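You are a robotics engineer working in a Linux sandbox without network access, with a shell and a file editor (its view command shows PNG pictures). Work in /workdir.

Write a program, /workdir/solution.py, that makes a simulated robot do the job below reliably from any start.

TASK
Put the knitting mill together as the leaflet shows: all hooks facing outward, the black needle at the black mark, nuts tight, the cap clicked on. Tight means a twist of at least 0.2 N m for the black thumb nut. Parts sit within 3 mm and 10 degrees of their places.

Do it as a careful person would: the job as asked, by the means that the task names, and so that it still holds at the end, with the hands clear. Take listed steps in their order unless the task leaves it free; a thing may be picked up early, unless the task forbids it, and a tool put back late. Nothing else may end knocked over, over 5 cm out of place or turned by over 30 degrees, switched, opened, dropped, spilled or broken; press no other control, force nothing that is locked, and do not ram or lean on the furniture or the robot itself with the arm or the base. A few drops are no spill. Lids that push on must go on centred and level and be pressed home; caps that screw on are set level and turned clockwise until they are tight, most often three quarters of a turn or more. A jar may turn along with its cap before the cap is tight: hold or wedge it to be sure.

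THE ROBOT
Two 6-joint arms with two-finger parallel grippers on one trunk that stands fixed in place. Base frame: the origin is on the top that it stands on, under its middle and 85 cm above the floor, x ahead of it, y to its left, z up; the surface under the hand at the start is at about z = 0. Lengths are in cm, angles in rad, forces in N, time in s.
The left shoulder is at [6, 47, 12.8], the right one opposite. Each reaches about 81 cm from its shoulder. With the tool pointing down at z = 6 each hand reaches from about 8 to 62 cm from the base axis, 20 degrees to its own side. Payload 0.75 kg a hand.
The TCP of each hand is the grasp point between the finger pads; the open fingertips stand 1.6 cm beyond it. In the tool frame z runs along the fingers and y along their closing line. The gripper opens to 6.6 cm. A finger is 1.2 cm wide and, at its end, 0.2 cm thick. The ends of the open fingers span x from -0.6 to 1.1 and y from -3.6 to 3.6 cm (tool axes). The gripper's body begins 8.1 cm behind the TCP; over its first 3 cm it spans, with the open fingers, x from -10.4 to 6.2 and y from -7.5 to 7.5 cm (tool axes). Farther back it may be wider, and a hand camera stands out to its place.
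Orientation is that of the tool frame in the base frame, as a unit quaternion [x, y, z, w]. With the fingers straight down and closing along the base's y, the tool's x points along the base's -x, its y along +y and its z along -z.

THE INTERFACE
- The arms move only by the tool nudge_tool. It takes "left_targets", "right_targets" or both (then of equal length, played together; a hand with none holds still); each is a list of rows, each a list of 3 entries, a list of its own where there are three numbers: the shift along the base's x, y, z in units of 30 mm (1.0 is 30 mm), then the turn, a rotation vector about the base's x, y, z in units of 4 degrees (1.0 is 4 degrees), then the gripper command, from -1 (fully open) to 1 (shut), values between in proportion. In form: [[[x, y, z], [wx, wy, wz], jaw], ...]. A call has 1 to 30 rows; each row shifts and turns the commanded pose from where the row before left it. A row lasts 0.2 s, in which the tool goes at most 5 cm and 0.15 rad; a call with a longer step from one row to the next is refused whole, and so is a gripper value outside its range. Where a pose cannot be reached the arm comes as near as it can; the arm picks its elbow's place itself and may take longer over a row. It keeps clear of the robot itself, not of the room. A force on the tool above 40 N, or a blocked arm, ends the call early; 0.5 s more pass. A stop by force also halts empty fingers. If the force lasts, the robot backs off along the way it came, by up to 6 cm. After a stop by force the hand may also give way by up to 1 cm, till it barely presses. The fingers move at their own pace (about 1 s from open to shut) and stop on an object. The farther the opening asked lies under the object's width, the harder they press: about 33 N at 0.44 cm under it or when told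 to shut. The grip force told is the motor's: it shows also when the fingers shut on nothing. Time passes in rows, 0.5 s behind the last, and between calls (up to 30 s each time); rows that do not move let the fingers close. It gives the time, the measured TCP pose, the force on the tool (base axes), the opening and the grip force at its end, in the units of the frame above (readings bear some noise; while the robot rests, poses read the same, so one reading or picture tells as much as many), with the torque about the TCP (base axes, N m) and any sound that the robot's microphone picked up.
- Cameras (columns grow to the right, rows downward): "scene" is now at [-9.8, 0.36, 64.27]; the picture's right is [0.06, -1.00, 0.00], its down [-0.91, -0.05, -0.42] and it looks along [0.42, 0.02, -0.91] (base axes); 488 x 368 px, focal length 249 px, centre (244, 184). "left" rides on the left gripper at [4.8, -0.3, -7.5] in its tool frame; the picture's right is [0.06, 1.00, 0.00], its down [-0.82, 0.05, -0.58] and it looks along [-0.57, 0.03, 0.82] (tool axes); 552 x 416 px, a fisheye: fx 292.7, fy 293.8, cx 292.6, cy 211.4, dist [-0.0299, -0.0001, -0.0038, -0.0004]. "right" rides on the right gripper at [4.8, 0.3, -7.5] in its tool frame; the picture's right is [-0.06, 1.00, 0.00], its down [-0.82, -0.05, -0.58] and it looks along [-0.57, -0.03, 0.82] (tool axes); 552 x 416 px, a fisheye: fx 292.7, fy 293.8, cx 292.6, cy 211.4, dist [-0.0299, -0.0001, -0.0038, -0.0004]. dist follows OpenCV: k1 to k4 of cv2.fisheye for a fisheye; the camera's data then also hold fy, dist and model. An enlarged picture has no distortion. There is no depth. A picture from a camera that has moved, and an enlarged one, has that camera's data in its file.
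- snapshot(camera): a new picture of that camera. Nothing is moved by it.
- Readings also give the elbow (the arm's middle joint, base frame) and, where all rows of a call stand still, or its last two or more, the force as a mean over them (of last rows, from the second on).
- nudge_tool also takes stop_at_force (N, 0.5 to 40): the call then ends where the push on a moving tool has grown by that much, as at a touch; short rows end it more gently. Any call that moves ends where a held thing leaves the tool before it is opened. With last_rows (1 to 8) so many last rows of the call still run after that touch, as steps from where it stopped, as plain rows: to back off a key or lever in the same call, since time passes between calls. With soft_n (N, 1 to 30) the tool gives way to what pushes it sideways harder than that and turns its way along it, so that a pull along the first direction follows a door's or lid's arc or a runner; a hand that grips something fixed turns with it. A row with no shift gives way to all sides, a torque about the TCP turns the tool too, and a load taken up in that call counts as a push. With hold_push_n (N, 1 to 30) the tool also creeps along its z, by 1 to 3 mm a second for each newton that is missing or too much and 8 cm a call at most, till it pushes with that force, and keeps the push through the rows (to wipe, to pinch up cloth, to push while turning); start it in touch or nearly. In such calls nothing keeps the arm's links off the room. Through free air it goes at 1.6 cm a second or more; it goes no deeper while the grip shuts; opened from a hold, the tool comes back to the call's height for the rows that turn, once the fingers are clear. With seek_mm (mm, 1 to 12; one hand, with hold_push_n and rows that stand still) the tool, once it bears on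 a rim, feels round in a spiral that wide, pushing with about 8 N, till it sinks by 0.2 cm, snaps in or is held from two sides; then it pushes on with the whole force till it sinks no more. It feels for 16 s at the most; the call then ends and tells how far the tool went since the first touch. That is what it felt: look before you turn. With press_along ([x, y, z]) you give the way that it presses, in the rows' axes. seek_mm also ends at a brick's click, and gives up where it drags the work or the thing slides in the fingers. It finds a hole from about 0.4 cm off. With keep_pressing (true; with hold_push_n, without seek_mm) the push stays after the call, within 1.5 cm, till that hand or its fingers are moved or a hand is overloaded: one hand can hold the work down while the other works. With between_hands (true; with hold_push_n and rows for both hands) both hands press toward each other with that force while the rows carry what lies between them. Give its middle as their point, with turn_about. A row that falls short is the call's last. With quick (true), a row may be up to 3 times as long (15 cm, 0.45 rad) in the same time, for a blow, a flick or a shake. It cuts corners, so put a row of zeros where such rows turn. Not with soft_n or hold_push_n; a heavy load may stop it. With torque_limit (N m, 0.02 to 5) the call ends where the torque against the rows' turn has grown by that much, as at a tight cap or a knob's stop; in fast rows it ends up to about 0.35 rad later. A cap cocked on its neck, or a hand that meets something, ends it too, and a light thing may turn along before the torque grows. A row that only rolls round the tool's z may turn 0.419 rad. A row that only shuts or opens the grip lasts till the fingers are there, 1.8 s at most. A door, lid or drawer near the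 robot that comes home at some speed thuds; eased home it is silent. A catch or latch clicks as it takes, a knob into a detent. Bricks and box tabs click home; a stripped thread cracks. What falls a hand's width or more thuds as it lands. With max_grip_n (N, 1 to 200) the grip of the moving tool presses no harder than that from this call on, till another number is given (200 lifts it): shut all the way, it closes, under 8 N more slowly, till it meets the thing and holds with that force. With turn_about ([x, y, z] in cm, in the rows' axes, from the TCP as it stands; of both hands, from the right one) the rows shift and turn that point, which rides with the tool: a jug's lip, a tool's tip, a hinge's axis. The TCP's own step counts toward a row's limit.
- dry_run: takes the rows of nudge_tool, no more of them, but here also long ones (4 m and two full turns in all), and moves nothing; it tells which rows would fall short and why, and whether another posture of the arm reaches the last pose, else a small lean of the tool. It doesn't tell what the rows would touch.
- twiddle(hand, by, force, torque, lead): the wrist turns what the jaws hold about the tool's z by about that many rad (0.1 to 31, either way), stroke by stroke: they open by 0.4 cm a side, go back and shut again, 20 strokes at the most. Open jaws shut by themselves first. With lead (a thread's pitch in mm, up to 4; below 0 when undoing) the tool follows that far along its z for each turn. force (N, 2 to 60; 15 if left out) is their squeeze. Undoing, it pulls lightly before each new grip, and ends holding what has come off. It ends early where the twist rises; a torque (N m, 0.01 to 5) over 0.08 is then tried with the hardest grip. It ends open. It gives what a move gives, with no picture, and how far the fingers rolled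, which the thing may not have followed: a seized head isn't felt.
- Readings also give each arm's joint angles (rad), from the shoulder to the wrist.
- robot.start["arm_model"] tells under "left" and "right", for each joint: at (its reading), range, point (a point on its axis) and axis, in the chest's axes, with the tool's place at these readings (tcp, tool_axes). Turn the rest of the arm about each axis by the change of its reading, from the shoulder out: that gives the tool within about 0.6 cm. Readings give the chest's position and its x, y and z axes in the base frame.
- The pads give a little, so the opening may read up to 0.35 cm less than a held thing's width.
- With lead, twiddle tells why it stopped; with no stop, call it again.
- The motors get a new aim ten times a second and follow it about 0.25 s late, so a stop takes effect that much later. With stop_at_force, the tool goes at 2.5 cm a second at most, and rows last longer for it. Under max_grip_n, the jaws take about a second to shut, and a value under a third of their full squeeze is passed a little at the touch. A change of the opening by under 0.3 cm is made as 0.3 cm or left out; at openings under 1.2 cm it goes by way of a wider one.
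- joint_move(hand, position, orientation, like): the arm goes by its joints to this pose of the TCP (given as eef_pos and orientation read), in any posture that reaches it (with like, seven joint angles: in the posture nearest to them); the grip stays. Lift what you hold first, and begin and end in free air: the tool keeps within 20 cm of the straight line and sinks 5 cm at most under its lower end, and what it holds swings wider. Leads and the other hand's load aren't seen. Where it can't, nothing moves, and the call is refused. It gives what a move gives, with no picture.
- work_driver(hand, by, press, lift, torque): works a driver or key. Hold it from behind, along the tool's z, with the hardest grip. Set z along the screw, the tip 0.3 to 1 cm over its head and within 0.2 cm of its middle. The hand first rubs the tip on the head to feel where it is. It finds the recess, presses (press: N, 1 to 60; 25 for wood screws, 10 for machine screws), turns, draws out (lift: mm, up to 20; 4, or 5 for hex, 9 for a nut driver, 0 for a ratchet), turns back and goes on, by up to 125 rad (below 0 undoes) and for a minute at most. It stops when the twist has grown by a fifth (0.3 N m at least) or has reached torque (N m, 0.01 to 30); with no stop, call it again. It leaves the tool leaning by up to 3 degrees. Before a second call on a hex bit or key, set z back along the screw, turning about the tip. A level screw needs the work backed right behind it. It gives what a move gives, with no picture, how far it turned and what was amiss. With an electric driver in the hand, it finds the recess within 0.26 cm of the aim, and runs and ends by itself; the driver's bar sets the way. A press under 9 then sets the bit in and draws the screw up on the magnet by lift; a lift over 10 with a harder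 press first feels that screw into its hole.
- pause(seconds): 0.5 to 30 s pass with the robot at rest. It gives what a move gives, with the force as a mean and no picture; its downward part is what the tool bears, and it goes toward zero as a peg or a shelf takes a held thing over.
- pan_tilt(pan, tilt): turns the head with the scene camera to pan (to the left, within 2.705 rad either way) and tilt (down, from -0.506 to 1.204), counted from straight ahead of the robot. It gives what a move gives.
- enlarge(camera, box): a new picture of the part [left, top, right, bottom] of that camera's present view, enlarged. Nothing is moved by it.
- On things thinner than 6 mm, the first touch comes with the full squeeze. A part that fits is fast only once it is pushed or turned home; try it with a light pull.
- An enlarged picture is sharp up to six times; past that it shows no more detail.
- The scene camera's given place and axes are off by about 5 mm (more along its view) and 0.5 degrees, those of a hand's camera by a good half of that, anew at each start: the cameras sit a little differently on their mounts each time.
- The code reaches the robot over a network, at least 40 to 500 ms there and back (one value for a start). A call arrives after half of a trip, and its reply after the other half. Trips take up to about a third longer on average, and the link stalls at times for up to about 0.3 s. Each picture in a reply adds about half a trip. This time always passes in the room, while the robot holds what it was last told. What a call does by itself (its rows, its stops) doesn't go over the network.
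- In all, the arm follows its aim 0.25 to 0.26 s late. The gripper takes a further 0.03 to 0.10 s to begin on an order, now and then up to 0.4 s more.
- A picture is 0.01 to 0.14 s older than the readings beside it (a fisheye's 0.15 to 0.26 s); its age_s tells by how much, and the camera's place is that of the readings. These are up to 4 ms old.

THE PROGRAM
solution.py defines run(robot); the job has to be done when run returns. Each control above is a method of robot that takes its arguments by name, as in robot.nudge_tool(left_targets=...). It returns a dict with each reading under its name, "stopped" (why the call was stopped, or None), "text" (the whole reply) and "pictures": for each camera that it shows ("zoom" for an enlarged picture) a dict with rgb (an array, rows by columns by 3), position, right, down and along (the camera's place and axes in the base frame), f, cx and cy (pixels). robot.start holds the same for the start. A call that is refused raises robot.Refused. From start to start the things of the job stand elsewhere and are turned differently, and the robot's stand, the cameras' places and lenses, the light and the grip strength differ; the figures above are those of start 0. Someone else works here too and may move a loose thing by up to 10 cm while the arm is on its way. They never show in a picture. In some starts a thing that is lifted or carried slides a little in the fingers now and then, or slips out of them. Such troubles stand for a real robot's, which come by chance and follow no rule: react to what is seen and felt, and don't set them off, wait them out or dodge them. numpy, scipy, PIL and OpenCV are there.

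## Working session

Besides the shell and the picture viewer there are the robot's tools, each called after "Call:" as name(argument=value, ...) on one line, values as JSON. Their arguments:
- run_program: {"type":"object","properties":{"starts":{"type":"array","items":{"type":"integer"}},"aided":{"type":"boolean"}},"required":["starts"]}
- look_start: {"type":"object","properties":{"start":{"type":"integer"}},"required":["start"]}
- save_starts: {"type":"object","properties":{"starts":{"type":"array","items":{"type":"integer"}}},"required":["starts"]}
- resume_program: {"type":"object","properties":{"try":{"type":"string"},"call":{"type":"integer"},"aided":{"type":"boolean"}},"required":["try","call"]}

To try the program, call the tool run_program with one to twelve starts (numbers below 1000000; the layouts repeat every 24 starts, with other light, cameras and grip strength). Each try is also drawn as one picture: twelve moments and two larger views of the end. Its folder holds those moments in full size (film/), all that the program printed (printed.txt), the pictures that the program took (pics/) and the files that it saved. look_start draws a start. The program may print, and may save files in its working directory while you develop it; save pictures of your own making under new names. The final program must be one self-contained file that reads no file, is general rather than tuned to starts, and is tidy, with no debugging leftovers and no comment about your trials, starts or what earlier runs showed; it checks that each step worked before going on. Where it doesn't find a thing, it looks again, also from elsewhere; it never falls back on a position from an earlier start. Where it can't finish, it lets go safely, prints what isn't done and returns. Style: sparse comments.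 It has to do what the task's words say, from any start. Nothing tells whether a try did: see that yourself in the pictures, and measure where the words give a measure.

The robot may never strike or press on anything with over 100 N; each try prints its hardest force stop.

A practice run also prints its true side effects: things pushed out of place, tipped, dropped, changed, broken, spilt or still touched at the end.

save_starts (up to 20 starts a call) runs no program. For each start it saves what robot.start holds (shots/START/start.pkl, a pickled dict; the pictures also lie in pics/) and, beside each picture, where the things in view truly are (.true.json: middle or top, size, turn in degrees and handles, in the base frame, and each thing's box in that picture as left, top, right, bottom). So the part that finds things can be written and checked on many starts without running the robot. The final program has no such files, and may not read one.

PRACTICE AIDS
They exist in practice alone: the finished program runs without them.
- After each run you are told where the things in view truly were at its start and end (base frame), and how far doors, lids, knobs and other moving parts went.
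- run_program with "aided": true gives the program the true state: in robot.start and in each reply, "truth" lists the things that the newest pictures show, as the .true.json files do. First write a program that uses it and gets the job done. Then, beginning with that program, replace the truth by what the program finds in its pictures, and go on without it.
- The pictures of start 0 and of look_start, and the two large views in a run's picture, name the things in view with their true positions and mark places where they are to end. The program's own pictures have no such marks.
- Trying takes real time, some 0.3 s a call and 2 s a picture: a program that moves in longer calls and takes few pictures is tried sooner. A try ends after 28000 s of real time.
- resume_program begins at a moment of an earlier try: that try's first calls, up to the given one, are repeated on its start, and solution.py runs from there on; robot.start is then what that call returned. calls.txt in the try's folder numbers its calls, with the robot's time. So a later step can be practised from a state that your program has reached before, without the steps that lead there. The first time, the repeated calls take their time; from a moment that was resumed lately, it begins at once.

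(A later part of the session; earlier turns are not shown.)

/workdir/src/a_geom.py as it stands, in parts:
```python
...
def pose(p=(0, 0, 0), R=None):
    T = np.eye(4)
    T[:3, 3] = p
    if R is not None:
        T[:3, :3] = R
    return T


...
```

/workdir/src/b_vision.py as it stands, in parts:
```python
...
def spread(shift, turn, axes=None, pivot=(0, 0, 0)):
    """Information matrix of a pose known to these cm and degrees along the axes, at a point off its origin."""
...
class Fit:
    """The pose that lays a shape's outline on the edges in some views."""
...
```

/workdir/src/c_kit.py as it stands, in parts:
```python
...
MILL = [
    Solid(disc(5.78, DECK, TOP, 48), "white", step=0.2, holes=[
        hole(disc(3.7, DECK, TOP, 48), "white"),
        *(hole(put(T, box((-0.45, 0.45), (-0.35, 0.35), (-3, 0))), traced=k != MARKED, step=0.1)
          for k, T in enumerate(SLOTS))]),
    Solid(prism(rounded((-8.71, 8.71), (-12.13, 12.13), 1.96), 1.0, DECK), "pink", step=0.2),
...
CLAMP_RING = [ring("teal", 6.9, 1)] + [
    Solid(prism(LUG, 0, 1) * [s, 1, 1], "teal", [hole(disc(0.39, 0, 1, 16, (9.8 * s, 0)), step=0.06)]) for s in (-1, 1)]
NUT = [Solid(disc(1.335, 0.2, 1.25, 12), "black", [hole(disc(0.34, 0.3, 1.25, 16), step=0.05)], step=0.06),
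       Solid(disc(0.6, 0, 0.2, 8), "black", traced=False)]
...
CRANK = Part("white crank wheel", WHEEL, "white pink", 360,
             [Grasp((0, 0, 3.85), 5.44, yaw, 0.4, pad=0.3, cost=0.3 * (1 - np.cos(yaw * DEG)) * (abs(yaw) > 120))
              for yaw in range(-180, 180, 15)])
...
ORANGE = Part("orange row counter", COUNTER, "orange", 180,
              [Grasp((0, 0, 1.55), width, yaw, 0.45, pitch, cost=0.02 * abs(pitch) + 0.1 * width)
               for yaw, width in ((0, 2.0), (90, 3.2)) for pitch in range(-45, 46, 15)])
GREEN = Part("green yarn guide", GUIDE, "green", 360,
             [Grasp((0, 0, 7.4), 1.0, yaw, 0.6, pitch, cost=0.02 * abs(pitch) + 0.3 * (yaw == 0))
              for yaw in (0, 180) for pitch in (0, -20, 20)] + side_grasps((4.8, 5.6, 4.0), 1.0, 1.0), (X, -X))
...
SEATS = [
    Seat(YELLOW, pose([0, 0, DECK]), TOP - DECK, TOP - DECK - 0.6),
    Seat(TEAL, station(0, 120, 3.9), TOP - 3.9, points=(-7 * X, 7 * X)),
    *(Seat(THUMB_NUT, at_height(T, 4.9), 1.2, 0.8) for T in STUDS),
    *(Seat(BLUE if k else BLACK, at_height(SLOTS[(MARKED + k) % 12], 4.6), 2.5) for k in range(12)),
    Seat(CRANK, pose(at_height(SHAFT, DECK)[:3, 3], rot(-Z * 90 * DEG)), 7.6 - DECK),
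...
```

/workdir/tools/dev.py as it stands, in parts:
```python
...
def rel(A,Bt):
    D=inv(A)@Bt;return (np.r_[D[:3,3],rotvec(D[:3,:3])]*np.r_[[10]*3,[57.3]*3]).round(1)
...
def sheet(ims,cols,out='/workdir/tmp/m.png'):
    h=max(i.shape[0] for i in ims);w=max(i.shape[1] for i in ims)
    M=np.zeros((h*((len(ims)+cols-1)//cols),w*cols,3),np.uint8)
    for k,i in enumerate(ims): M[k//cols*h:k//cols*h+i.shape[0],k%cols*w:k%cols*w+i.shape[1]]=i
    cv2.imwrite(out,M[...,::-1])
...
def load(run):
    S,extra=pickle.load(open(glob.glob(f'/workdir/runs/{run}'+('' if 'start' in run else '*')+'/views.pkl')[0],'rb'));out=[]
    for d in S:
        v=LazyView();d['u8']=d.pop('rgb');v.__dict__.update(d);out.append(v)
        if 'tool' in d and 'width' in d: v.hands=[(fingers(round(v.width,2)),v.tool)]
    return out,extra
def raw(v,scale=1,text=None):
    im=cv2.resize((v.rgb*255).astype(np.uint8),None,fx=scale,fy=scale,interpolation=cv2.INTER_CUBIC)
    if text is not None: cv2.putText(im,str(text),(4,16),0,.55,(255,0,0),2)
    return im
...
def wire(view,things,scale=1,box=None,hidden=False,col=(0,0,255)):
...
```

```bash
cd /workdir && f(){ grep -v "^   \[" runs/020_start$1/log.txt | awk "/^== $2 /{p++} /^== $3 /{p=-99} p>=1" | cut -c1-135 | grep -v " sink \| spot \| rack \|^[a-z]" | awk '/ fine /{n++; if(n%3!=1)next} !/ fine /{n=0} {print}' ; }; echo "--- start 4"; f 4 2 4 | head -62
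```

```text
--- start 4
== 2 black thumb nut right cost 0.67 t 189.2 call 108  yaw/lean [(77, 0), (75, 0)]
  inspect 0.80 0.51 [-0.5 -0.2  1.4 -0.9  0.4 -1.2]
  at grasp [ 0.3  0.2 -0.6  0.1  0.2 -0.2]
  width 2.57 [ 0.3 -0.1 -1.3  0.   0.2 -0.2]
   mill 0.75 n 254 [ 0.4 -0.5  0.3  0.1 -0.3 -0. ]
  in hand 0.77 0.48 [-0.3  0.2  0.2 -0.4  0.8  0.2] width 2.57
   mill 0.72 n 241 [ 0.3 -0.1  0.1  0.1 -0.3 -0. ]
  in hand 0.74 0.44 [ 0.   0.   0.  -0.2 -0.1 -0.2] width 2.57
   lower 0.95 [ 0.2  0.7 11.6  0.3 -0.2  0.2] [0.2, 1.7, 4.9] []
   lower 0.80 [ 0.4  0.8 10.1  0.2 -0.2  0.1] [-0.5, 2.1, 5.3] []
   lower 0.50 [ 0.2  0.7  8.3  0.2 -0.   0.1] [0.4, 2.7, 13.5] []
   started 0.79
   mill 0.61 n 234 [-1.7 -1.3 -0.1  0.2 -0.5  2.3]
  check 0.67 0.54 [ 1.2  0.7  8.7  0.1 -1.2  3.8]
     grip t 234.8 q6 -2.786 lag 0.005 [-0.8 -0.5  1.8] [-4.0, -6.4, 0.9] [0.33, -0.15, 0.0] 2.59 []
     roll t 238.4 q6 2.831 lag 0.023 [-0.6 -0.5  1.1] [-4.5, -4.8, -0.3] [0.15, -0.27, 0.08] 2.59 []
     grip t 244.2 q6 -2.796 lag 0.005 [-0.1  0.2  1.6] [-3.5, -6.1, 0.0] [0.33, -0.16, -0.04] 2.59 []
     roll t 247.8 q6 2.834 lag 0.021 [-1.1 -0.1  0.7] [1.1, 3.6, 1.8] [-0.31, 0.21, 0.0] 2.59 []
     grip t 253.6 q6 -2.801 lag 0.012 [-0.3  0.4  1.1] [0.9, 3.4, 0.2] [-0.47, 0.01, -0.01] 2.57 []
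     roll t 257.2 q6 2.842 lag 0.020 [-1.7  0.3  0.4] [-2.8, -5.4, -0.2] [0.45, -0.13, 0.02] 2.59 []
     grip t 263.0 q6 -2.794 lag 0.004 [-0.5  0.1  0.6] [-2.4, -4.8, 0.4] [0.38, 0.07, 0.02] 2.57 []
     roll t 266.6 q6 2.830 lag 0.024 [-1.5  0.6 -0.1] [-0.4, 1.0, 0.3] [-0.29, 0.12, 0.06] 2.57 []
   mill 0.67 n 183 [-1.2 -1.   0.2  0.4 -0.3  1.1]
  check 0.69 0.41 [-0.1 -0.2  5.1 -1.   0.   4. ]
     grip t 276.7 q6 -2.794 lag 0.006 [-0.6  0.4 -0.1] [-2.4, -3.7, -0.3] [0.19, 0.04, 0.02] 2.57 []
     roll t 280.3 q6 2.835 lag 0.021 [-0.8  0.2 -0.9] [-5.3, -7.6, -1.1] [0.45, -0.19, 0.04] 2.57 []
     grip t 285.9 q6 -2.797 lag 0.008 [-0.4  0.6 -0.4] [-4.7, -8.2, 0.8] [0.48, -0.17, 0.02] 2.57 []
     roll t 289.5 q6 2.829 lag 0.029 [-1.   0.7 -1.2] [-3.9, -4.7, -1.0] [0.17, 0.03, -0.03] 2.57 []
     grip t 295.1 q6 -2.799 lag 0.015 [-0.2  0.6 -0.6] [-0.9, -0.1, 0.9] [-0.17, -0.19, 0.0] 2.57 []
     roll t 297.8 q6 0.477 lag 0.000 [-4.3 -2.2 -0.9] [-2.6, -3.6, 3.9] [0.26, -0.1, -0.3] 2.48 ['stopped in row 10 (right hand): the t
     fine t 299.4 q6 0.470 lag 0.022 [-4.3 -2.3 -0.9] [-2.1, -4.5, 1.2] [-0.18, 0.15, -0.08] 2.46 []
     fine t 301.8 q6 0.497 lag 0.039 [-4.7 -2.3 -0.8] [-0.8, 0.9, 5.3] [-0.14, 0.15, 0.19] 2.46 []
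     fine t 304.2 q6 0.551 lag 0.030 [-5.1 -2.2 -0.9] [-1.5, -1.8, 4.3] [-0.22, 0.37, 0.16] 2.43 []
     fine t 306.6 q6 0.587 lag 0.040 [-5.5 -2.  -0.8] [-3.8, -2.6, 2.2] [-0.08, 0.02, 0.29] 2.43 []
     fine t 309.0 q6 0.642 lag 0.030 [-5.8 -1.9 -0.9] [-6.7, -10.2, 0.0] [0.24, -0.17, 0.22] 2.4 []
     fine t 311.4 q6 0.698 lag 0.019 [-6.5 -1.7 -1. ] [-1.6, 1.5, 5.6] [-0.23, 0.39, 0.01] 2.35 []
     fine t 313.8 q6 0.738 lag 0.024 [-6.9 -1.4 -0.9] [-4.4, -3.9, 1.5] [-0.04, -0.06, 0.11] 2.3 []
     fine t 316.2 q6 0.781 lag 0.025 [-7.4 -1.3 -0.9] [-5.1, -1.9, 1.8] [-0.07, -0.02, 0.16] 2.27 []
     fine t 318.6 q6 0.835 lag 0.017 [-8.1 -0.8 -1. ] [-7.8, -8.8, 0.3] [0.37, 0.01, 0.08] 2.19 []
   mill 0.65 n 241 [4.2 2.6 0.5 0.1 0.3 1.4]
  check 0.38 0.02 [-0.2  0.8 10.5 -1.5 -0.1  5.2]
!! the black thumb nut is not on its seat t 323.7 call 201 [[], []]
  track 0.70 [ 4.4  1.9 -0.   0.   0.   1.5]
== 2 black thumb nut right cost 0.91 t 331.6 call 219  yaw/lean [(75, 0), (47, 0)]
  inspect 0.82 0.53 [-0.9 -0.6  1.5 -0.7  0.5  0.6]
  at grasp [ 0.   1.   1.7  0.1 -0.1  0. ]
  width 2.57 [ 0.2  0.6  0.8  0.1 -0.  -0. ]
   mill 0.77 n 179 [ 0.1  0.4  0.8 -0.   0.2 -0. ]
  in hand 0.71 0.44 [-0.3  0.2  0.5 -0.3  0.5 -0.4] width 2.57
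   mill 0.78 n 172 [ 0.  -0.1  0.5  0.   0.1  0. ]
  in hand 0.74 0.52 [ 0.3  0.1 -0.3  0.3 -0.5 -0.1] width 2.57
   lower 0.95 [ 0.8  0.3 14.2  0.6 -0.4 -0.1] [4.2, 6.5, 17.9] []
   started 1.01
   mill 0.61 n 234 [-2.6 -1.6 -0.4 -0.  -0.3  2.2]
  check 0.59 0.43 [ 1.5 -0.3 18.6  1.3 -1.5  8.5]
     grip t 392.1 q6 -2.826 lag -0.009 [ 0.  -0.3 -2.7] [5.4, 8.2, 0.8] [-0.16, 0.2, -0.03] 2.57 []
     roll t 395.7 q6 2.840 lag 0.002 [ 0.2 -0.4 -2.4] [3.8, 6.6, -0.1] [-0.03, -0.03, 0.02] 2.57 []
     grip t 401.5 q6 -2.796 lag -0.018 [ 0.1 -0.7 -1.8] [3.5, 3.5, -0.4] [-0.04, 0.14, -0.05] 2.57 []
     roll t 405.1 q6 2.836 lag -0.004 [ 0.2 -0.6 -1.4] [0.6, 0.1, 0.0] [0.13, -0.04, 0.02] 2.57 []
     grip t 410.7 q6 -2.795 lag -0.016 [-0.  -0.8 -0.8] [3.2, 3.4, -0.2] [-0.23, 0.22, -0.01] 2.57 []
     roll t 414.3 q6 2.834 lag -0.000 [ 0.  -0.6 -0.6] [1.7, 3.2, 0.5] [-0.26, 0.09, 0.06] 2.57 []
     grip t 419.9 q6 -2.799 lag -0.010 [-0.1  0.1 -0.6] [2.3, 4.6, 0.6] [-0.22, 0.01, 0.03] 2.59 []
```

```bash
cd /workdir && f(){ grep -v "^   \[" runs/020_start$1/log.txt | awk "/^== $2 /{p++} /^== $3 /{p=-99} p>=1" | cut -c1-135 | grep -v " sink \| spot \| rack \|^[a-z]" | awk '/ fine /{n++; if(n%3!=1)next} !/ fine /{n=0} {print}' ; }; echo "--- start 2"; f 2 2 4 | grep -v " grip t" | head -90
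```

```text
--- start 2
== 2 black thumb nut right cost 0.57 t 185.8 call 111  yaw/lean [(77, 0), (45, 0)]
  inspect 0.74 0.44 [-1.5  0.4  2.7 -0.   0.1 -1.5]
  at grasp [-0.6 -0.1 -0.3 -0.1 -0.1 -0.1]
  width 2.54 [-0.3 -0.2 -0.5 -0.1  0.2 -0.1]
   mill 0.71 n 183 [-0.6 -0.7 -0.3 -0.1  0.   0.1]
  in hand 0.79 0.64 [-0.4  0.   1.1 -0.4  1.4  0.2] width 2.54
   mill 0.76 n 166 [-0.6 -0.3 -0.2  0.   0.   0.1]
  in hand 0.80 0.63 [ 0.1  0.  -0.1 -0.  -0.2  0. ] width 2.54
   lower 0.95 [-0.3  0.1  9.9  0.1  0.  -0.1] [1.6, 2.8, 4.5] []
   lower 0.80 [-0.4  0.1  8.4  0.1  0.1 -0.1] [0.2, 3.8, 7.7] []
   lower 0.50 [-0.4  0.1  8.2  0.2  0.1 -0. ] [1.0, 2.6, 12.4] []
   started 0.78
   mill 0.60 n 296 [-7.4 -5.3 -1.4 -0.2 -0.5  5.5]
!! the mill has shifted t 225.7 call 139 [[], []]
  track 0.71 [-0.  -0.4  0.  -0.   0.  -0.1]
   mill 0.58 n 199 [-4.  -2.5 -0.3  0.2 -0.3  3.6]
  check 0.75 0.45 [ 0.7  0.5  8.2 -0.3 -0.8  4.4]
     roll t 262.4 q6 2.831 lag 0.021 [-1.1  0.2 -1.1] [-0.9, -0.6, 0.4] [-0.12, -0.13, 0.07] 2.54 []
     roll t 272.0 q6 2.835 lag 0.021 [-1.5  0.2 -1.3] [-1.1, 0.6, 0.0] [-0.05, 0.1, -0.02] 2.58 []
     roll t 281.8 q6 2.836 lag 0.018 [-2.5  0.7 -1.2] [-3.0, -3.8, -0.7] [0.15, 0.09, 0.02] 2.58 []
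   mill 0.60 n 172 [-2.5 -0.7 -0.1  0.3 -0.   0.3]
  check 0.77 0.48 [-1.8 -0.5  5.9 -0.5  0.8 -1.3]
     roll t 296.9 q6 2.840 lag 0.016 [-1.4 -0.1 -1.3] [0.6, 3.9, -0.3] [-0.3, 0.19, 0.02] 2.58 []
     roll t 307.1 q6 2.838 lag 0.016 [-0.6  1.1 -1.6] [1.1, 4.3, 0.4] [-0.14, 0.12, 0.01] 2.59 []
     roll t 316.7 q6 2.836 lag 0.017 [-2.   0.3 -1.4] [0.3, 3.5, -0.6] [-0.25, 0.13, 0.01] 2.58 []
     roll t 325.6 q6 0.129 lag 0.000 [-2.9 -5.2 -1. ] [-1.2, -3.4, 8.5] [0.21, -0.1, -0.13] 2.19 ['stopped in row 10 (right hand): the 
     fine t 327.1 q6 0.126 lag 0.018 [-3.5 -6.4 -1.2] [-6.2, -10.0, 4.4] [0.14, -0.19, -0.03] 1.87 []
     fine t 329.5 q6 0.161 lag 0.028 [-4.1 -6.4 -1.2] [-0.3, -1.1, 9.2] [-0.45, 0.1, 0.01] 1.73 []
     fine t 332.1 q6 0.190 lag 0.000 [-4.9 -8.9 -0.4] [-2.3, -3.1, 2.9] [-0.1, 0.08, -0.03] 0.0 ['stops so far: 1, the hardest at 40 N'
     fine t 334.4 q6 0.237 lag -0.002 [-4.9 -8.7 -0.5] [-2.3, -3.9, 3.4] [-0.23, 0.21, 0.02] 0.0 ['stops so far: 1, the hardest at 40 N
     fine t 337.0 q6 0.276 lag 0.005 [-4.8 -8.6 -0.4] [0.4, 1.2, 3.7] [-0.25, 0.18, 0.01] 0.0 ['stops so far: 1, the hardest at 40 N']
     fine t 339.4 q6 0.321 lag 0.004 [-5.  -8.3 -0.6] [1.0, 1.0, 4.7] [-0.29, 0.21, 0.02] 0.0 ['stops so far: 1, the hardest at 40 N']
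     fine t 341.8 q6 0.370 lag 0.000 [-5.5 -8.2 -0.7] [1.3, 1.7, 5.0] [-0.31, 0.23, -0.01] 0.0 ['stops so far: 1, the hardest at 40 N']
     fine t 344.1 q6 0.419 lag -0.003 [-5.6 -8.  -0.7] [0.7, 1.7, 5.0] [-0.29, 0.24, 0.05] 0.0 ['stops so far: 1, the hardest at 40 N']
     fine t 346.5 q6 0.465 lag -0.004 [-5.7 -7.7 -0.7] [0.0, 0.1, 4.2] [-0.28, 0.2, -0.01] 0.0 ['stops so far: 1, the hardest at 40 N']
   mill 0.62 n 214 [ 2.3  2.8 -0.6 -0.1  0.3  1. ]
  check 0.63 0.45 [ 3.4  3.6  3.5 -0.8  1.9 20.2]
  track 0.67 [ 3.   2.8 -0.  -0.   0.   1. ]
== 3 black thumb nut left cost 0.05 t 355.0 call 228  yaw/lean [(-91, 0), (-74, 0)]
  inspect 0.69 0.50 [-1.   0.5  2.5  0.7  0.  -0.5]
  at grasp [-0.2 -0.7 -0.5  0.   0.1  0.1]
  width 2.54 [-0.3 -0.6 -0.9  0.   0.1 -0.2]
   mill 0.66 n 243 [-0.9  0.3  0.3  0.   0.5 -0.1]
  in hand 0.73 0.54 [-0.9  0.6  0.1  0.4  0.7  0.7] width 2.54
   mill 0.64 n 234 [-0.8  0.5  0.4 -0.1  0.5 -0.1]
  in hand 0.73 0.58 [ 0.   0.  -0.1 -0.3 -0.1  0. ] width 2.54
   lower 0.95 [-0.3 -0.8 13.6 -0.2 -0.3  0. ] [0.4, 0.5, 12.4] ['stops so far: 1, the hardest at 40 N']
   lower 0.80 [-0.  -1.3 13.7 -0.3 -0.3  0. ] [-1.1, -1.8, 15.5] ['stops so far: 1, the hardest at 40 N']
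   started 1.34
   mill 0.63 n 231 [-0.7 -0.3  0.3 -0.1  0.4 -0.1]
  in hand 0.75 0.59 [-0.2 -0.1  0.3 -0.9  1.5  0.4] width 2.54
   lower 0.95 [-0.  -0.6 13.6 -0.3 -0.2  0.1] [0.2, -3.6, 12.8] ['stops so far: 1, the hardest at 40 N']
   lower 0.80 [ 0.3 -0.7 13.6 -0.4 -0.2  0.1] [0.0, 0.4, 13.6] ['stops so far: 1, the hardest at 40 N']
   started 1.36
   mill 0.64 n 229 [-0.9 -0.2  0.2 -0.1  0.4 -0.1]
  in hand 0.71 0.55 [-0.2 -0.   0.2 -0.3  0.9  0.2] width 2.54
   lower 0.95 [ 0.8 -1.  14.  -0.4 -0.2  0. ] [3.0, -5.0, 14.9] ['stops so far: 1, the hardest at 40 N']
   started 1.39
   mill 0.66 n 231 [-0.5 -0.4 -0.  -0.1  0.4 -0.1]
  in hand 0.71 0.53 [ 0.  -0.   0.  -0.2  0.3  0.1] width 2.54
   lower 0.95 [ 0.  -0.6 13.9 -0.3 -0.1 -0.1] [0.1, -4.5, 16.0] ['stops so far: 1, the hardest at 40 N']
   lower 0.80 [ 0.2 -1.1 13.9 -0.5 -0.2 -0. ] [-1.0, -1.0, 16.2] ['stops so far: 1, the hardest at 40 N']
   started 1.36
   mill 0.66 n 233 [-0.7 -0.3  0.2 -0.1  0.3 -0.1]
  in hand 0.72 0.54 [-0.2 -0.   0.3 -0.4  1.1  0.3] width 2.54
   lower 0.95 [ 1.2 -0.2 10.5 -0.6 -0.1 -0. ] [-0.6, 1.1, 2.9] ['stops so far: 1, the hardest at 40 N']
   lower 0.80 [ 1.2 -0.2  8.7 -0.2  0.   0.1] [-1.7, 8.7, -0.6] ['stops so far: 1, the hardest at 40 N']
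   lower 0.50 [ 0.9 -0.5  7.5 -0.2 -0.   0. ] [3.9, -3.8, 14.5] ['stops so far: 1, the hardest at 40 N']
   started 0.65
   mill 0.66 n 305 [ 1.8  1.5 -0.2 -0.2  0.2  1.8]
  check 0.63 0.49 [-0.5 -0.3  8.7 -1.2 -0.2  4.3]
     roll t 448.2 q6 -2.833 lag -0.029 [ 0.4  2.4 -1.1] [-0.9, 4.1, -0.8] [-0.03, 0.0, 0.07] 2.59 ['stops so far: 1, the hardest at 40 
   mill 0.68 n 253 [-0.6  2.4 -0.1 -0.1 -0.1 -0.1]
  check 0.74 0.40 [ -0.6   2.    7.4  -1.8  -0.3 -17.2]
     roll t 462.9 q6 -2.831 lag -0.032 [ 1.2 -0.6 -1.4] [1.7, -2.0, -0.5] [0.1, 0.11, 0.05] 2.61 ['stops so far: 1, the hardest at 40 N
     roll t 472.9 q6 -2.833 lag -0.031 [ 0.8 -0.4 -1.5] [1.8, -4.0, -0.7] [0.2, 0.15, 0.08] 2.58 ['stops so far: 1, the hardest at 40 N
     roll t 483.1 q6 -2.832 lag -0.030 [ 0.8 -0.2 -1.5] [-0.8, 5.2, -1.5] [-0.25, -0.16, 0.04] 2.58 ['stops so far: 1, the hardest at 4
     roll t 492.9 q6 -2.831 lag -0.030 [ 1.4 -0.4 -1.4] [0.9, -0.3, -0.7] [0.13, -0.09, 0.0] 2.58 ['stops so far: 1, the hardest at 40 
   mill 0.69 n 252 [ 0.2  3.9 -0.2 -0.1 -0.   0.6]
  check 0.73 0.39 [-0.7  2.7  4.  -2.   0.1 15. ]
     roll t 506.6 q6 -2.829 lag -0.032 [-0.3  2.3 -1.9] [1.0, 2.1, 0.4] [-0.12, -0.09, 0.05] 2.58 ['stops so far: 1, the hardest at 40 
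   mill 0.68 n 234 [-0.3  6.2 -0.4 -0.1 -0.1  0.7]
!! the mill has shifted t 511.2 call 328 [['stops so far: 1, the hardest at 40 N'], ['stops so far: 1, the hardest at 40 N']]
  track 0.67 [-1.6  5.1 -0.  -0.   0.  -0.5]
   mill 0.68 n 266 [ 2.2  1.6 -0.1 -0.1 -0.1  1.6]
  check 0.71 0.41 [-0.3 -0.2  3.3 -1.7 -0.4 -7.1]
     roll t 547.1 q6 -2.649 lag 0.000 [ 1.8 -0.7 -0.5] [1.4, -3.1, 1.5] [-0.18, 0.0, -0.11] 2.58 ['stops so far: 1, the hardest at 40 N
     fine t 548.7 q6 -2.646 lag -0.019 [ 1.8 -0.6 -0.6] [-0.4, -1.5, 0.6] [0.03, -0.3, 0.14] 2.54 ['stops so far: 1, the hardest at 40 
     fine t 551.1 q6 -2.665 lag -0.045 [ 1.8 -0.4 -0.4] [2.5, -4.2, 2.2] [0.12, 0.18, 0.39] 2.54 ['stops so far: 1, the hardest at 40 N
     fine t 553.4 q6 -2.723 lag -0.032 [ 1.6 -0.4 -0.5] [0.5, -0.7, -0.1] [-0.08, -0.24, 0.38] 2.54 ['stops so far: 1, the hardest at 4
```

```bash
cd /workdir && cat > tmp/a7.py <<'E'
exec(open('tools/dev.py').read())
ims=[]
for s in (2,6):
    V,ex=load(f'020_start{s}')
    I=[k for k,v in enumerate(V) if v.tag=='black thumb nut' and v.side=='left'];print(I)
    i=I[2];w,c=V[i-1],V[i]
    M=pose([24,0,0])
    log=open(f'runs/020_start{s}/log.txt').read()
    M=ex['mill']
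    f=Fit([w],MILL,M,spread(1,2),[(CLAMP_RING,M@SEATS[1].T)],(14,9,6,4,2.5,2));print(f.share,f.count,rel(M,f.T))
    th=[(MILL,f.T),(CLAMP_RING,f.T@SEATS[1].T),(NUT,c.T0)]
    ims+= [wire(w,th,1.4),wire(c,th,1.05)]
    del V
sheet(ims,2)
E
python3 tmp/a7.py
```

```text
[46, 48, 50, 52, 54, 56, 58, 60, 62, 64, 75, 76]
0.6310512618150017 227.17845425340062 [ 0.7 -5.6  0.4 -0.1  0.5  0.8]
[41, 43, 45, 47, 49, 51, 62, 64, 66, 68, 70, 72, 74, 75]
0.4031764963264101 148.77212714444534 [ 1.5 -2.4 -1.1 -0.2 -0.2  0.8]
```

View /workdir/tmp/m.png

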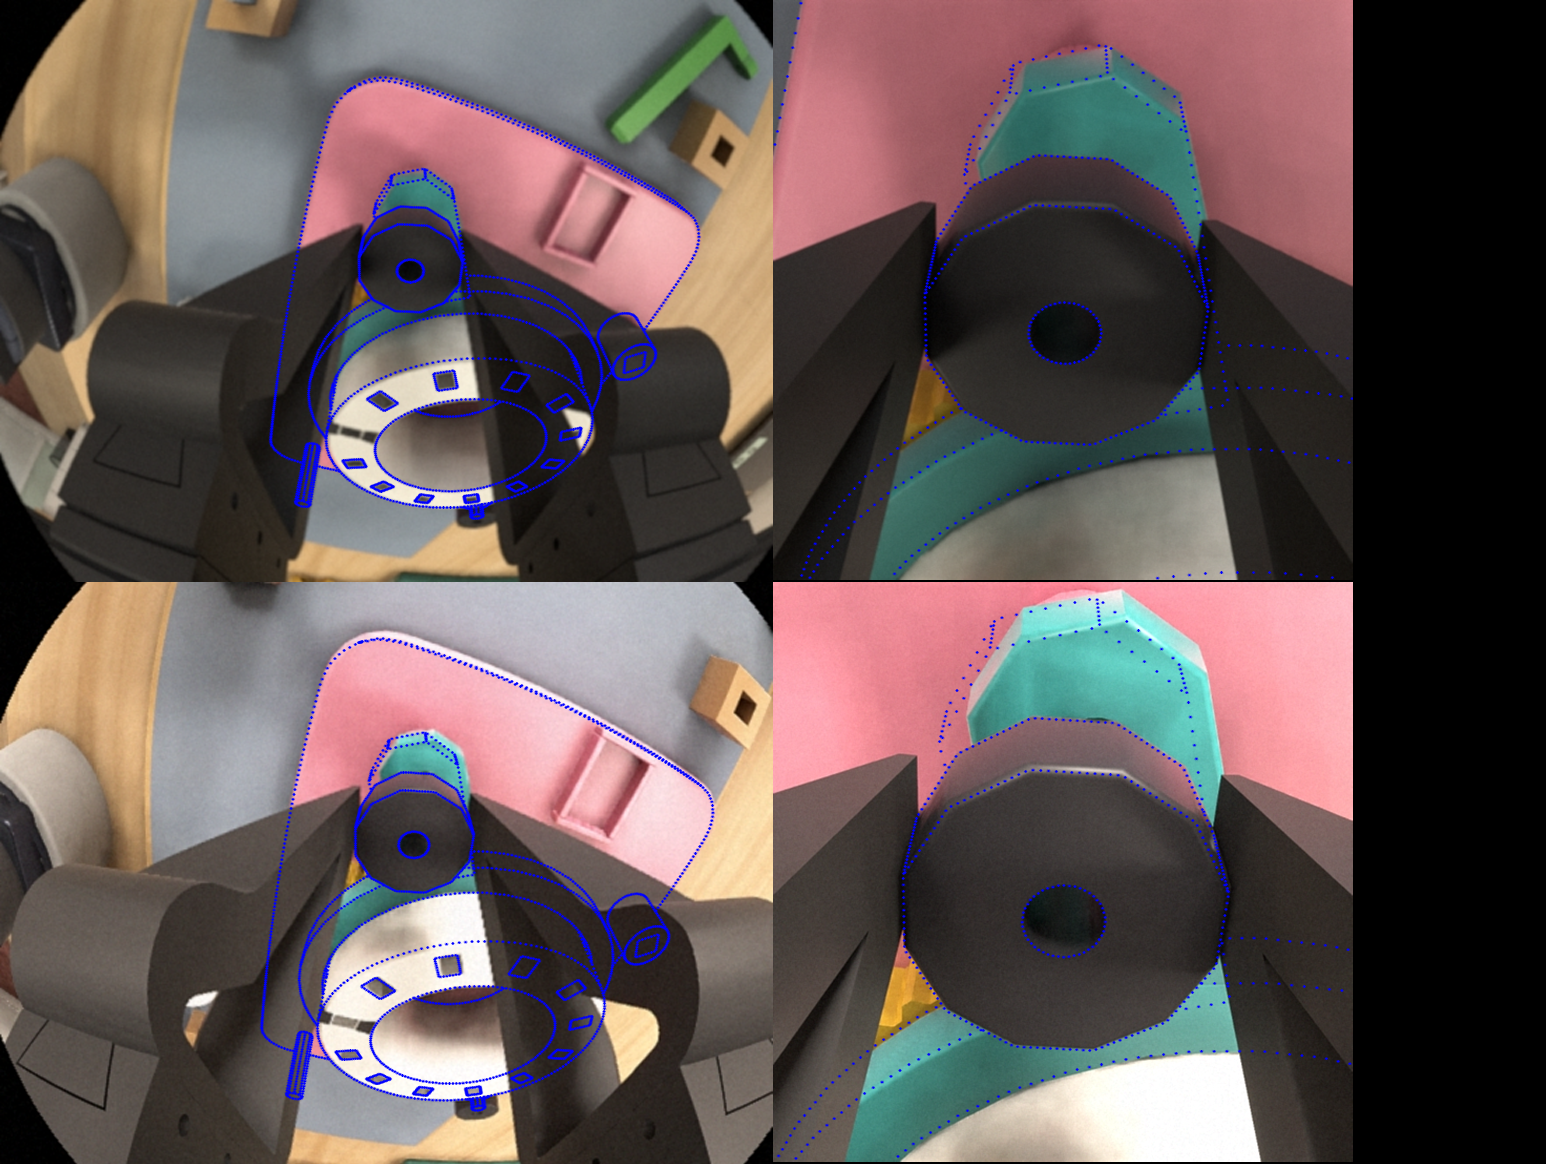

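```bash
cd /workdir && cat > tmp/stat.py <<'E'
import sys,re,glob
for d in sorted(glob.glob(f'/workdir/runs/{sys.argv[1]}_start*')):
    out=[];cur=None;last=99
    for l in open(d+'/log.txt'):
        if l.startswith('== '):
            cur=[l.split()[1],0,''];out.append(cur);last=-99
        elif l.startswith('!!') and cur: cur[2]+='!';cur=None
        elif l.startswith('   lower') and cur:
            h=float(l.split()[1])
            if h>last: cur[1]+=1
            last=h
    print(d.split('_')[-1],' '.join(f'{a}:{b}{c}' for a,b,c in out if b or a not in map(str,range(5,16))))
E
python3 tmp/stat.py 020; cat > tmp/a8.py <<'E'
exec(open('tools/dev.py').read())
V,ex=load('020_start12');ims=[]
for tag,ks in (('orange row counter',(1,)),('white crank wheel',(1,)),('green yarn guide',(1,3))):
    I=[k for k,v in enumerate(V) if v.tag==tag];print(tag,I[:8])
    for k in ks:
        i=I[k];w,c=V[i-1],V[i]
        part={p.name:p for p in (ORANGE,CRANK,GREEN)}[tag]
        ims+=[raw(w,0.75,i-1),wire(c,[(part.shape,c.T0),(MILL,ex['mill'])],0.75 if c.dist is None else 0.75)]
sheet(ims,4)
E
python3 tmp/a8.py
```

```text
start0 0:1 1:1 2:1 3:1 4:2 16:1 17:1 18:1 19:1 19:0! 19:0! 19:1
start10 0:1 1:1 2:1 3:1 4:1 16:1 17:1 18:1 19:1 19:4
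start12 0:1 1:1 2:1 3:1 4:2 16:1 17:1 18:1 19:6! 19:6! 19:6! 19:6!
start2 0:1 1:1 2:1! 3:4! 4:1! 4:0! 4:0! 4:0! 5:1 6:1 7:1 8:1 9:1 10:1 16:1 17:1 18:3 19:0! 19:0! 19:0! 19:0!
start4 0:1 1:1 2:1! 2:1! 4:4 16:1 17:1 18:1 19:0! 19:0! 19:0! 19:0!
start6 0:1 1:2 2:1 3:1! 3:1 4:4 5:1 6:1 7:1 8:1 9:1 10:1 11:1 12:3 13:1 14:2 15:1 16:1 17:1 18:2 19:0! 19:1 19:2
orange row counter [585, 587, 589, 590]
white crank wheel [573, 575, 577, 578]
green yarn guide [591, 593, 595, 597, 599, 601, 603, 605]
```

View /workdir/tmp/m.png

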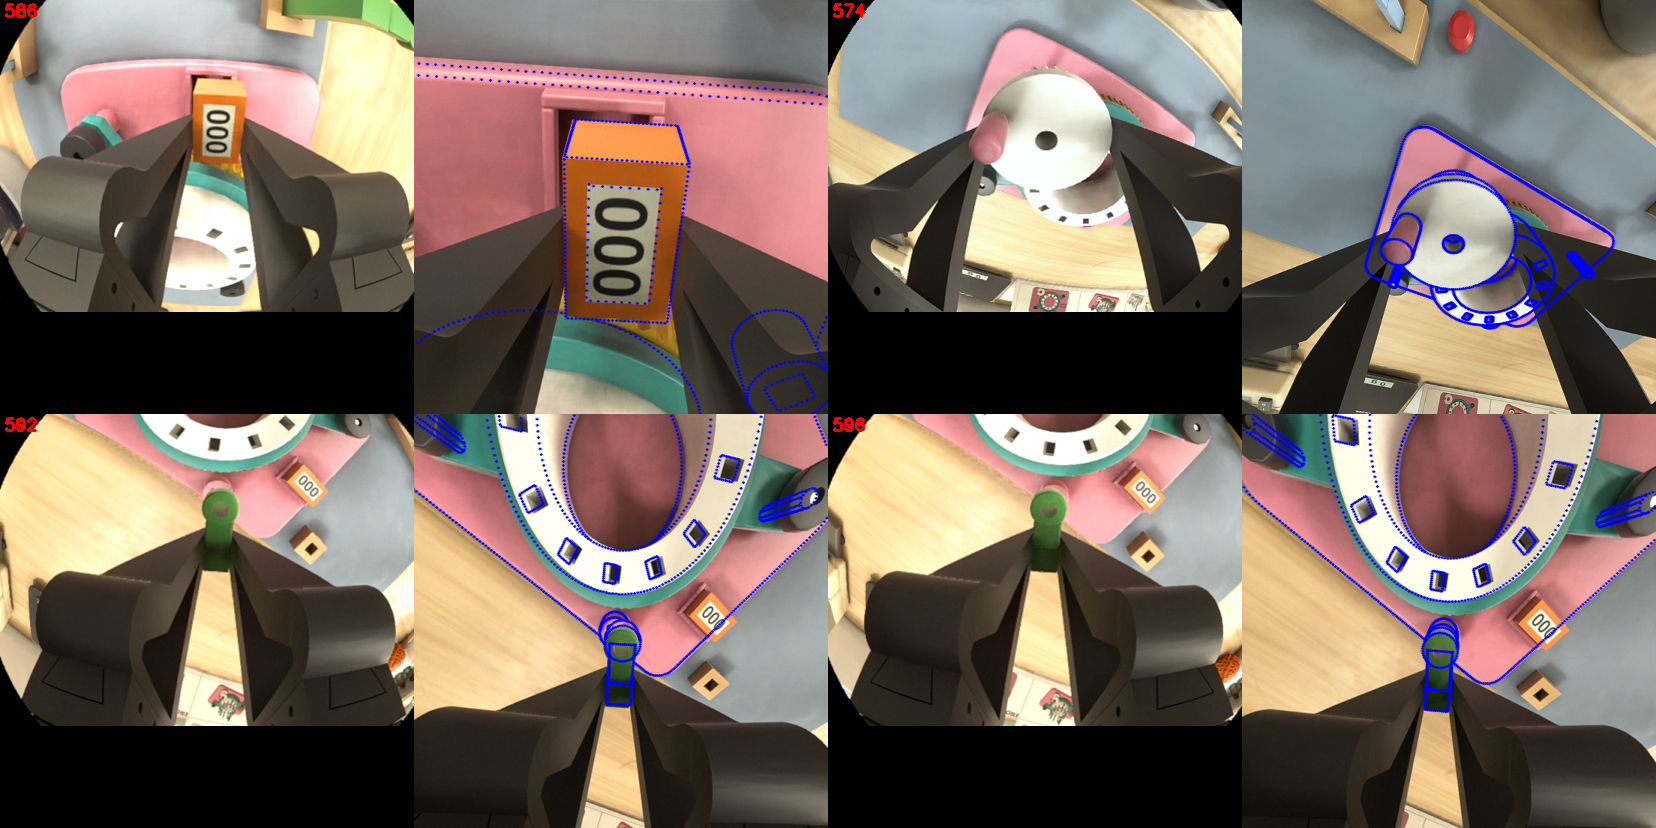

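```bash
cd /workdir && for s in 0 2 4 6 10 12; do echo "-- $s"; awk '/^== /{n=$2;f=1} /in hand/&&f{sub(/ *in hand/,"");sub(/width.*/,"");print n,$0;f=0}' runs/020_start$s/log.txt | awk '$1<5||$1>15||NR%3==0' | tr -s ' ' | paste -sd'|' ; done; grep -h "^  check" -B0 runs/020_start6/log.txt | tail -17 | tr -s ' ' | paste -sd'|'
```

```text
-- 0
0 0.76 0.52 [ 1.8 -6.2 -0.3 -0.7 0.4 4. ] |1 0.74 0.52 [-0.1 0.1 -0.5 0.2 0.3 -0. ] |2 0.86 0.66 [-0.7 0. 1.1 0.7 0.8 0.1] |3 0.69 0.50 [ 0.6 1.1 -0.1 0. 0.2 0.4] |4 0.56 0.58 [0.1 0.4 0.6 1.2 0.1 1.7] |16 0.49 0.48 [-0.1 0.8 -0.1 1.5 0. 3.4] |17 0.54 0.20 [-0.1 0.5 -0.8 3.2 3.1 0.1] |18 0.54 0.35 [-0. 0.9 -0.1 0.1 1. -0. ] |19 0.91 0.88 [-0.9 2.2 0.2 1. 0.1 -1. ] |19 0.81 0.73 [-0.6 1.7 0.1 1.7 -0.2 -0.4] 
-- 2
0 0.71 0.44 [ 1.6 -2.2 -0.8 -0.6 -0.1 1.7] |1 0.80 0.57 [-0.3 0.1 -0.6 -0.1 0.4 -0. ] |2 0.79 0.64 [-0.4 0. 1.1 -0.4 1.4 0.2] |3 0.73 0.54 [-0.9 0.6 0.1 0.4 0.7 0.7] |4 0.41 0.48 [-1.1 -0.7 0.1 0. 1.3 0.6] |5 0.67 0.46 [-0.8 -0.4 -2. -0.7 -0.1 -3.2] |8 0.66 0.42 [-0.4 -0. -2.6 -0.4 -0.4 -1.3] |16 0.64 0.48 [-0.9 0.2 0.6 0.9 1.3 2.2] |17 0.57 0.22 [ 0.2 0.2 -0.4 0.1 0.4 -0.2] |18 0.76 0.45 [ 0.2 1. -0.9 0.7 -2.4 0.4] 
-- 4
0 0.69 0.45 [ 1.4 5.3 -0.4 0.4 0. -3.5] |1 0.81 0.55 [ 0. -0.5 -0.5 -0. -0. 0.3] |2 0.77 0.48 [-0.3 0.2 0.2 -0.4 0.8 0.2] |2 0.71 0.44 [-0.3 0.2 0.5 -0.3 0.5 -0.4] |4 0.65 0.56 [ 4.2 0. -1.1 -0.1 -4.4 0.1] |16 0.64 0.50 [-0.5 1.4 -0.7 1.8 0.1 3.7] |17 0.54 0.19 [-0.2 0.4 -0.5 0.5 0. -0.1] |18 0.82 0.57 [ 0.1 1.9 -0.2 1.1 0.1 0.2] 
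-- 6
0 0.76 0.44 [ 0.5 4.6 0.5 0.2 -0.7 -3.5] |1 0.69 0.48 [-0.7 -0.2 -0.7 -0.2 0.6 0.3] |2 0.81 0.61 [-0.4 0.1 1.9 1.9 0.9 0.3] |3 0.66 0.40 [-0.7 0.6 0. -0.1 -0.1 -0.1] |3 0.66 0.40 [-0.6 0.7 0.2 -0.3 -0.3 0.1] |4 0.43 0.47 [-0.1 -0.1 0.7 0.6 0.5 1.5] |7 0.43 0.30 [-0.1 -0.3 -0. -0.4 0.3 -1.7] |10 0.56 0.38 [-0.4 -0.3 -0.5 -0.3 0.1 -0.3] |13 0.60 0.47 [-0.3 -0.4 -0.6 0.4 -0.1 0.6] |16 0.63 0.52 [-0.1 0.5 0.5 0.2 -0.2 0.5] |17 0.54 0.21 [ 0.9 -0.6 -0.8 -1.4 -1.2 0.8] |18 0.54 0.38 [-1.2 0.7 0.1 0.2 1.6 -0.2] |19 0.88 0.63 [ 0.5 -2.5 5.2 1.1 0.2 0.2] |19 0.66 0.43 [-1.7 1.2 -1.9 1.3 1.2 0.7] 
-- 10
0 0.70 0.43 [ 1.6 1.7 -0.4 0.2 -0. -1.4] |1 0.82 0.60 [-1.2 0.6 -0.7 -0. 0.4 -0.3] |2 0.80 0.52 [ 0. 0. 0.5 -0.1 0.7 -0.1] |3 0.80 0.58 [-0.6 -0.5 -0. -0.1 0.4 0.4] |4 0.40 0.46 [-0.2 0.1 -0.6 -0. 0.3 3.7] |16 0.62 0.48 [-0.4 0.7 0.3 0.7 0.3 1.2] |17 0.50 0.14 [ 0.1 0.3 -0.3 2.2 1.3 0.9] |18 0.74 0.41 [-0.6 -0.4 -0.6 0.2 -2. 0. ] |19 0.78 0.53 [ 1.9 5.5 -0.5 0.9 -1.6 -7.9] |19 0.74 0.49 [ 0.8 0.6 -0.8 0.3 0.4 0.7] 
-- 12
0 0.66 0.44 [ 0.1 -1.8 -0.2 -0.7 -0.3 1.4] |1 0.73 0.49 [ 0.5 -0.7 0.1 -0.2 0.1 0.5] |2 0.70 0.37 [ 0.4 0.1 -0.4 -2. 0.2 -0.9] |3 0.71 0.50 [-0.2 -0.5 -0. -0.2 0.4 0.5] |4 0.57 0.57 [ 1.9 0.7 -2.2 0.4 -2. -0.2] |16 0.46 0.37 [-1. 1.5 -0.8 1.7 0.3 3.8] |17 0.50 0.19 [-0.4 0.4 -0.4 0.3 0.4 -0.4] |18 0.70 0.39 [ 0.4 -0. -0.4 0.9 -1.1 0.1] |19 0.64 0.38 [-2.9 -2. 0.1 -1.8 0.6 -0.1] |19 0.60 0.37 [-3.2 -1.5 0.2 -1.5 0.5 0.5] |19 0.58 0.38 [-2.5 -2.8 -1.7 -2.3 0.5 0.7] |19 0.64 0.38 [-3.9 -1.8 0.3 -1.8 1.2 0.4] 
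 check 0.64 0.53 [ 0.1 -0.8 -8.6 1. -1.8 0.7]|--| check 0.64 0.56 [ 0.2 -0.3 -8.5 1.9 -0.7 -0.9]|--| check 0.63 0.69 [-0.4 -0.3 -3.9 -0. 0. 0.2]|--| check 0.73 0.64 [ 0. -0. -5.5 0.3 0.3 0.1]|--| check 0.69 0.51 [ 0.3 0.3 -7.7 0.4 1.1 2.1]|--| check 0.63 0.50 [-0.5 -0.2 -0.1 0.1 0.2 -1.2]|--| check 0.71 0.35 [-0.1 2.2 1.8 10.4 -0.9 1. ]|--| check 0.61 0.51 [ 0.3 -0.2 0.6 -1.2 -0.4 0. ]|--| check 0.87 0.65 [ 0.2 0. -3.3 -0.2 -0.2 -0.7]
```

```bash
cd /workdir && cat > tmp/a9.py <<'E'
import re
for s in (0,2,10,12):
    run=[];tot=0;n=0
    for l in open(f'runs/020_start{s}/log.txt'):
        if l.startswith('== '):
            if run: print(s,name,'strokes',n,' '.join(run))
            run=[];name=l.split()[1];n=0
        m=re.match(r'\s+(fine|roll) t \S+ q6 (\S+) lag (\S+) \[(.*?)\] \[.*?\] \[(.*?)\] (\S+)',l)
        if m:
            if m[1]=='roll':
                n+=1
                if 'torque grew' in l: run.append('STOP q%s d[%s] w%s |'%(m[2],' '.join(m[4].split()[:2]),m[6]))
            else: run.append('%.3f/%.3f/%.2f/%s'%(float(m[2]),abs(float(m[3])),float(m[5].split(',')[2]),m[6][-2:]))
E
python3 tmp/a9.py | cut -c1-620
```

```text
0 2 strokes 7 STOP q0.168 d[-2.7 -2.5] w2.53 | 0.154/0.029/0.00/49 0.155/0.042/0.19/49 0.169/0.044/0.16/48 0.183/0.044/0.18/48 0.199/0.044/0.15/46 0.215/0.043/0.21/44 0.229/0.044/0.20/44 0.243/0.045/0.20/44 0.257/0.046/0.24/43 0.269/0.049/0.30/43 0.288/0.045/0.25/42 0.304/0.044/0.28/42 0.321/0.042/0.27/42 0.337/0.041/0.28/42 0.353/0.040/0.32/42 0.363/0.045/0.08/.4 0.391/0.032/0.11/38 0.414/0.024/0.05/35 0.428/0.025/0.09/34 0.440/0.028/0.09/33 0.466/0.016/0.01/29 0.475/0.023/0.10/28 0.484/0.029/0.15/26 0.499/0.028/0.18/26 0.517/0.026/0.10/23
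0 3 strokes 7 STOP q-0.421 d[0.8 1.5] w2.59 | -0.412/0.024/0.00/53 -0.413/0.037/0.17/53 -0.421/0.045/0.34/53 -0.429/0.052/0.36/53 -0.445/0.051/0.38/55 -0.466/0.045/0.37/55 -0.473/0.053/0.45/55 -0.491/0.050/0.50/55
2 2 strokes 7 STOP q0.129 d[-2.9 -5.2] w2.19 | 0.126/0.018/-0.03/87 0.136/0.023/-0.01/78 0.154/0.020/-0.09/74 0.161/0.028/0.01/73 0.178/0.026/0.08/73 0.185/0.034/0.12/71 0.190/0.000/-0.03/.0 0.201/0.004/-0.03/.0 0.220/0.001/0.00/.0 0.237/0.002/0.02/.0 0.248/0.003/0.03/.0 0.263/0.002/0.00/.0 0.276/0.005/0.01/.0 0.296/0.001/0.01/.0 0.313/0.002/0.01/.0 0.321/0.004/0.02/.0 0.341/0.000/0.02/.0 0.360/0.004/0.01/.0 0.370/0.000/-0.01/.0 0.388/0.002/-0.01/.0 0.408/0.008/0.02/.0 0.419/0.003/0.05/.0 0.441/0.011/-0.01/.0 0.449/0.003/0.02/.0 0.465/0.004/-0.01/.0
2 3 strokes 7 STOP q-2.649 d[1.8 -0.7] w2.58 | -2.646/0.019/0.14/54 -2.650/0.030/0.19/54 -2.658/0.036/0.37/54 -2.665/0.045/0.39/54 -2.683/0.042/0.40/54 -2.700/0.040/0.38/54 -2.723/0.032/0.38/54 -2.731/0.038/0.40/54 -2.747/0.037/0.43/54 -2.763/0.037/0.43/54 -2.777/0.037/0.41/54 -2.791/0.039/0.43/54 -2.806/0.038/0.41/56 -2.819/0.041/0.46/56
10 2 strokes 7 STOP q-0.054 d[-0.8 -0.7] w2.58 | -0.061/0.022/0.01/56 -0.056/0.032/0.17/56 -0.042/0.033/0.19/56 -0.028/0.034/0.18/56 -0.011/0.031/0.22/56 0.002/0.034/0.22/56 0.021/0.030/0.24/56 0.033/0.033/0.21/56 0.049/0.032/0.28/56 0.061/0.035/0.29/55 0.078/0.033/0.26/55 0.094/0.032/0.27/55 0.106/0.035/0.29/55 0.117/0.039/0.26/55 0.131/0.040/0.27/55 0.146/0.039/0.29/55 0.166/0.035/0.24/55 0.176/0.040/0.31/55 0.192/0.039/0.35/55 0.206/0.040/0.36/56 0.221/0.039/0.33/56 0.242/0.034/0.39/56 0.249/0.041/0.37/56 0.277/0.029/0.33/56 0.283/0.038/0.34/56
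10 3 strokes 7 STOP q-0.840 d[-1.3 -0.4] w2.59 | -0.826/0.029/-0.01/55 -0.829/0.040/0.20/55 -0.833/0.052/0.30/55 -0.850/0.049/0.42/55 -0.860/0.054/0.40/55 -0.888/0.041/0.23/56 -0.898/0.046/0.35/56 -0.911/0.048/0.33/56 -0.932/0.042/0.32/58 -0.946/0.044/0.30/56 -0.959/0.046/0.30/56 -0.972/0.047/0.31/55 -0.984/0.050/0.33/55 -1.014/0.035/0.26/55 -1.019/0.046/0.34/55 -1.035/0.045/0.31/55 -1.050/0.044/0.28/56 -1.065/0.045/0.28/56 -1.077/0.048/0.28/56 -1.105/0.034/0.28/56 -1.114/0.041/0.38/56 -1.126/0.044/0.38/56 -1.143/0.041/0.41/56 -1.152/0.048/0.36/56 -1.169/0.045/0.39/58
12 2 strokes 7 STOP q0.490 d[-4.7 -2.5] w2.5 | 0.479/0.027/0.09/47 0.489/0.031/0.19/47 0.499/0.036/0.23/47 0.513/0.037/0.28/47 0.527/0.038/0.26/45 0.543/0.037/0.26/45 0.557/0.038/0.32/45 0.573/0.038/0.27/45 0.594/0.032/0.31/43 0.602/0.039/0.32/43 0.623/0.032/0.26/43 0.634/0.036/0.29/43 0.669/0.017/0.11/39 0.677/0.023/0.08/38 0.701/0.014/0.05/36 0.709/0.022/0.15/34 0.730/0.016/0.09/32 0.737/0.024/0.10/32 0.758/0.018/0.04/.3 0.770/0.020/0.18/29 0.786/0.020/0.11/27 0.799/0.021/0.09/27 0.812/0.024/0.14/25 0.831/0.020/0.10/23 0.838/0.027/0.15/21
12 3 strokes 7 STOP q-1.927 d[-2.5 0.8] w2.63 | -1.923/0.019/-0.02/57 -1.925/0.032/0.24/57 -1.935/0.037/0.31/57 -1.941/0.046/0.38/57 -1.967/0.035/0.31/59 -1.975/0.042/0.39/59 -1.992/0.040/0.39/59 -2.002/0.045/0.41/59 -2.021/0.041/0.38/59 -2.040/0.037/0.26/59 -2.049/0.043/0.33/59 -2.078/0.029/0.24/59 -2.089/0.033/0.33/59 -2.101/0.036/0.32/59 -2.114/0.038/0.32/59 -2.135/0.032/0.25/59 -2.147/0.035/0.28/59 -2.173/0.024/0.15/57 -2.187/0.025/0.28/57 -2.196/0.031/0.27/57 -2.215/0.027/0.20/57 -2.239/0.018/0.19/57 -2.248/0.024/0.22/57 -2.255/0.032/0.26/57 -2.283/0.019/0.20/56
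```

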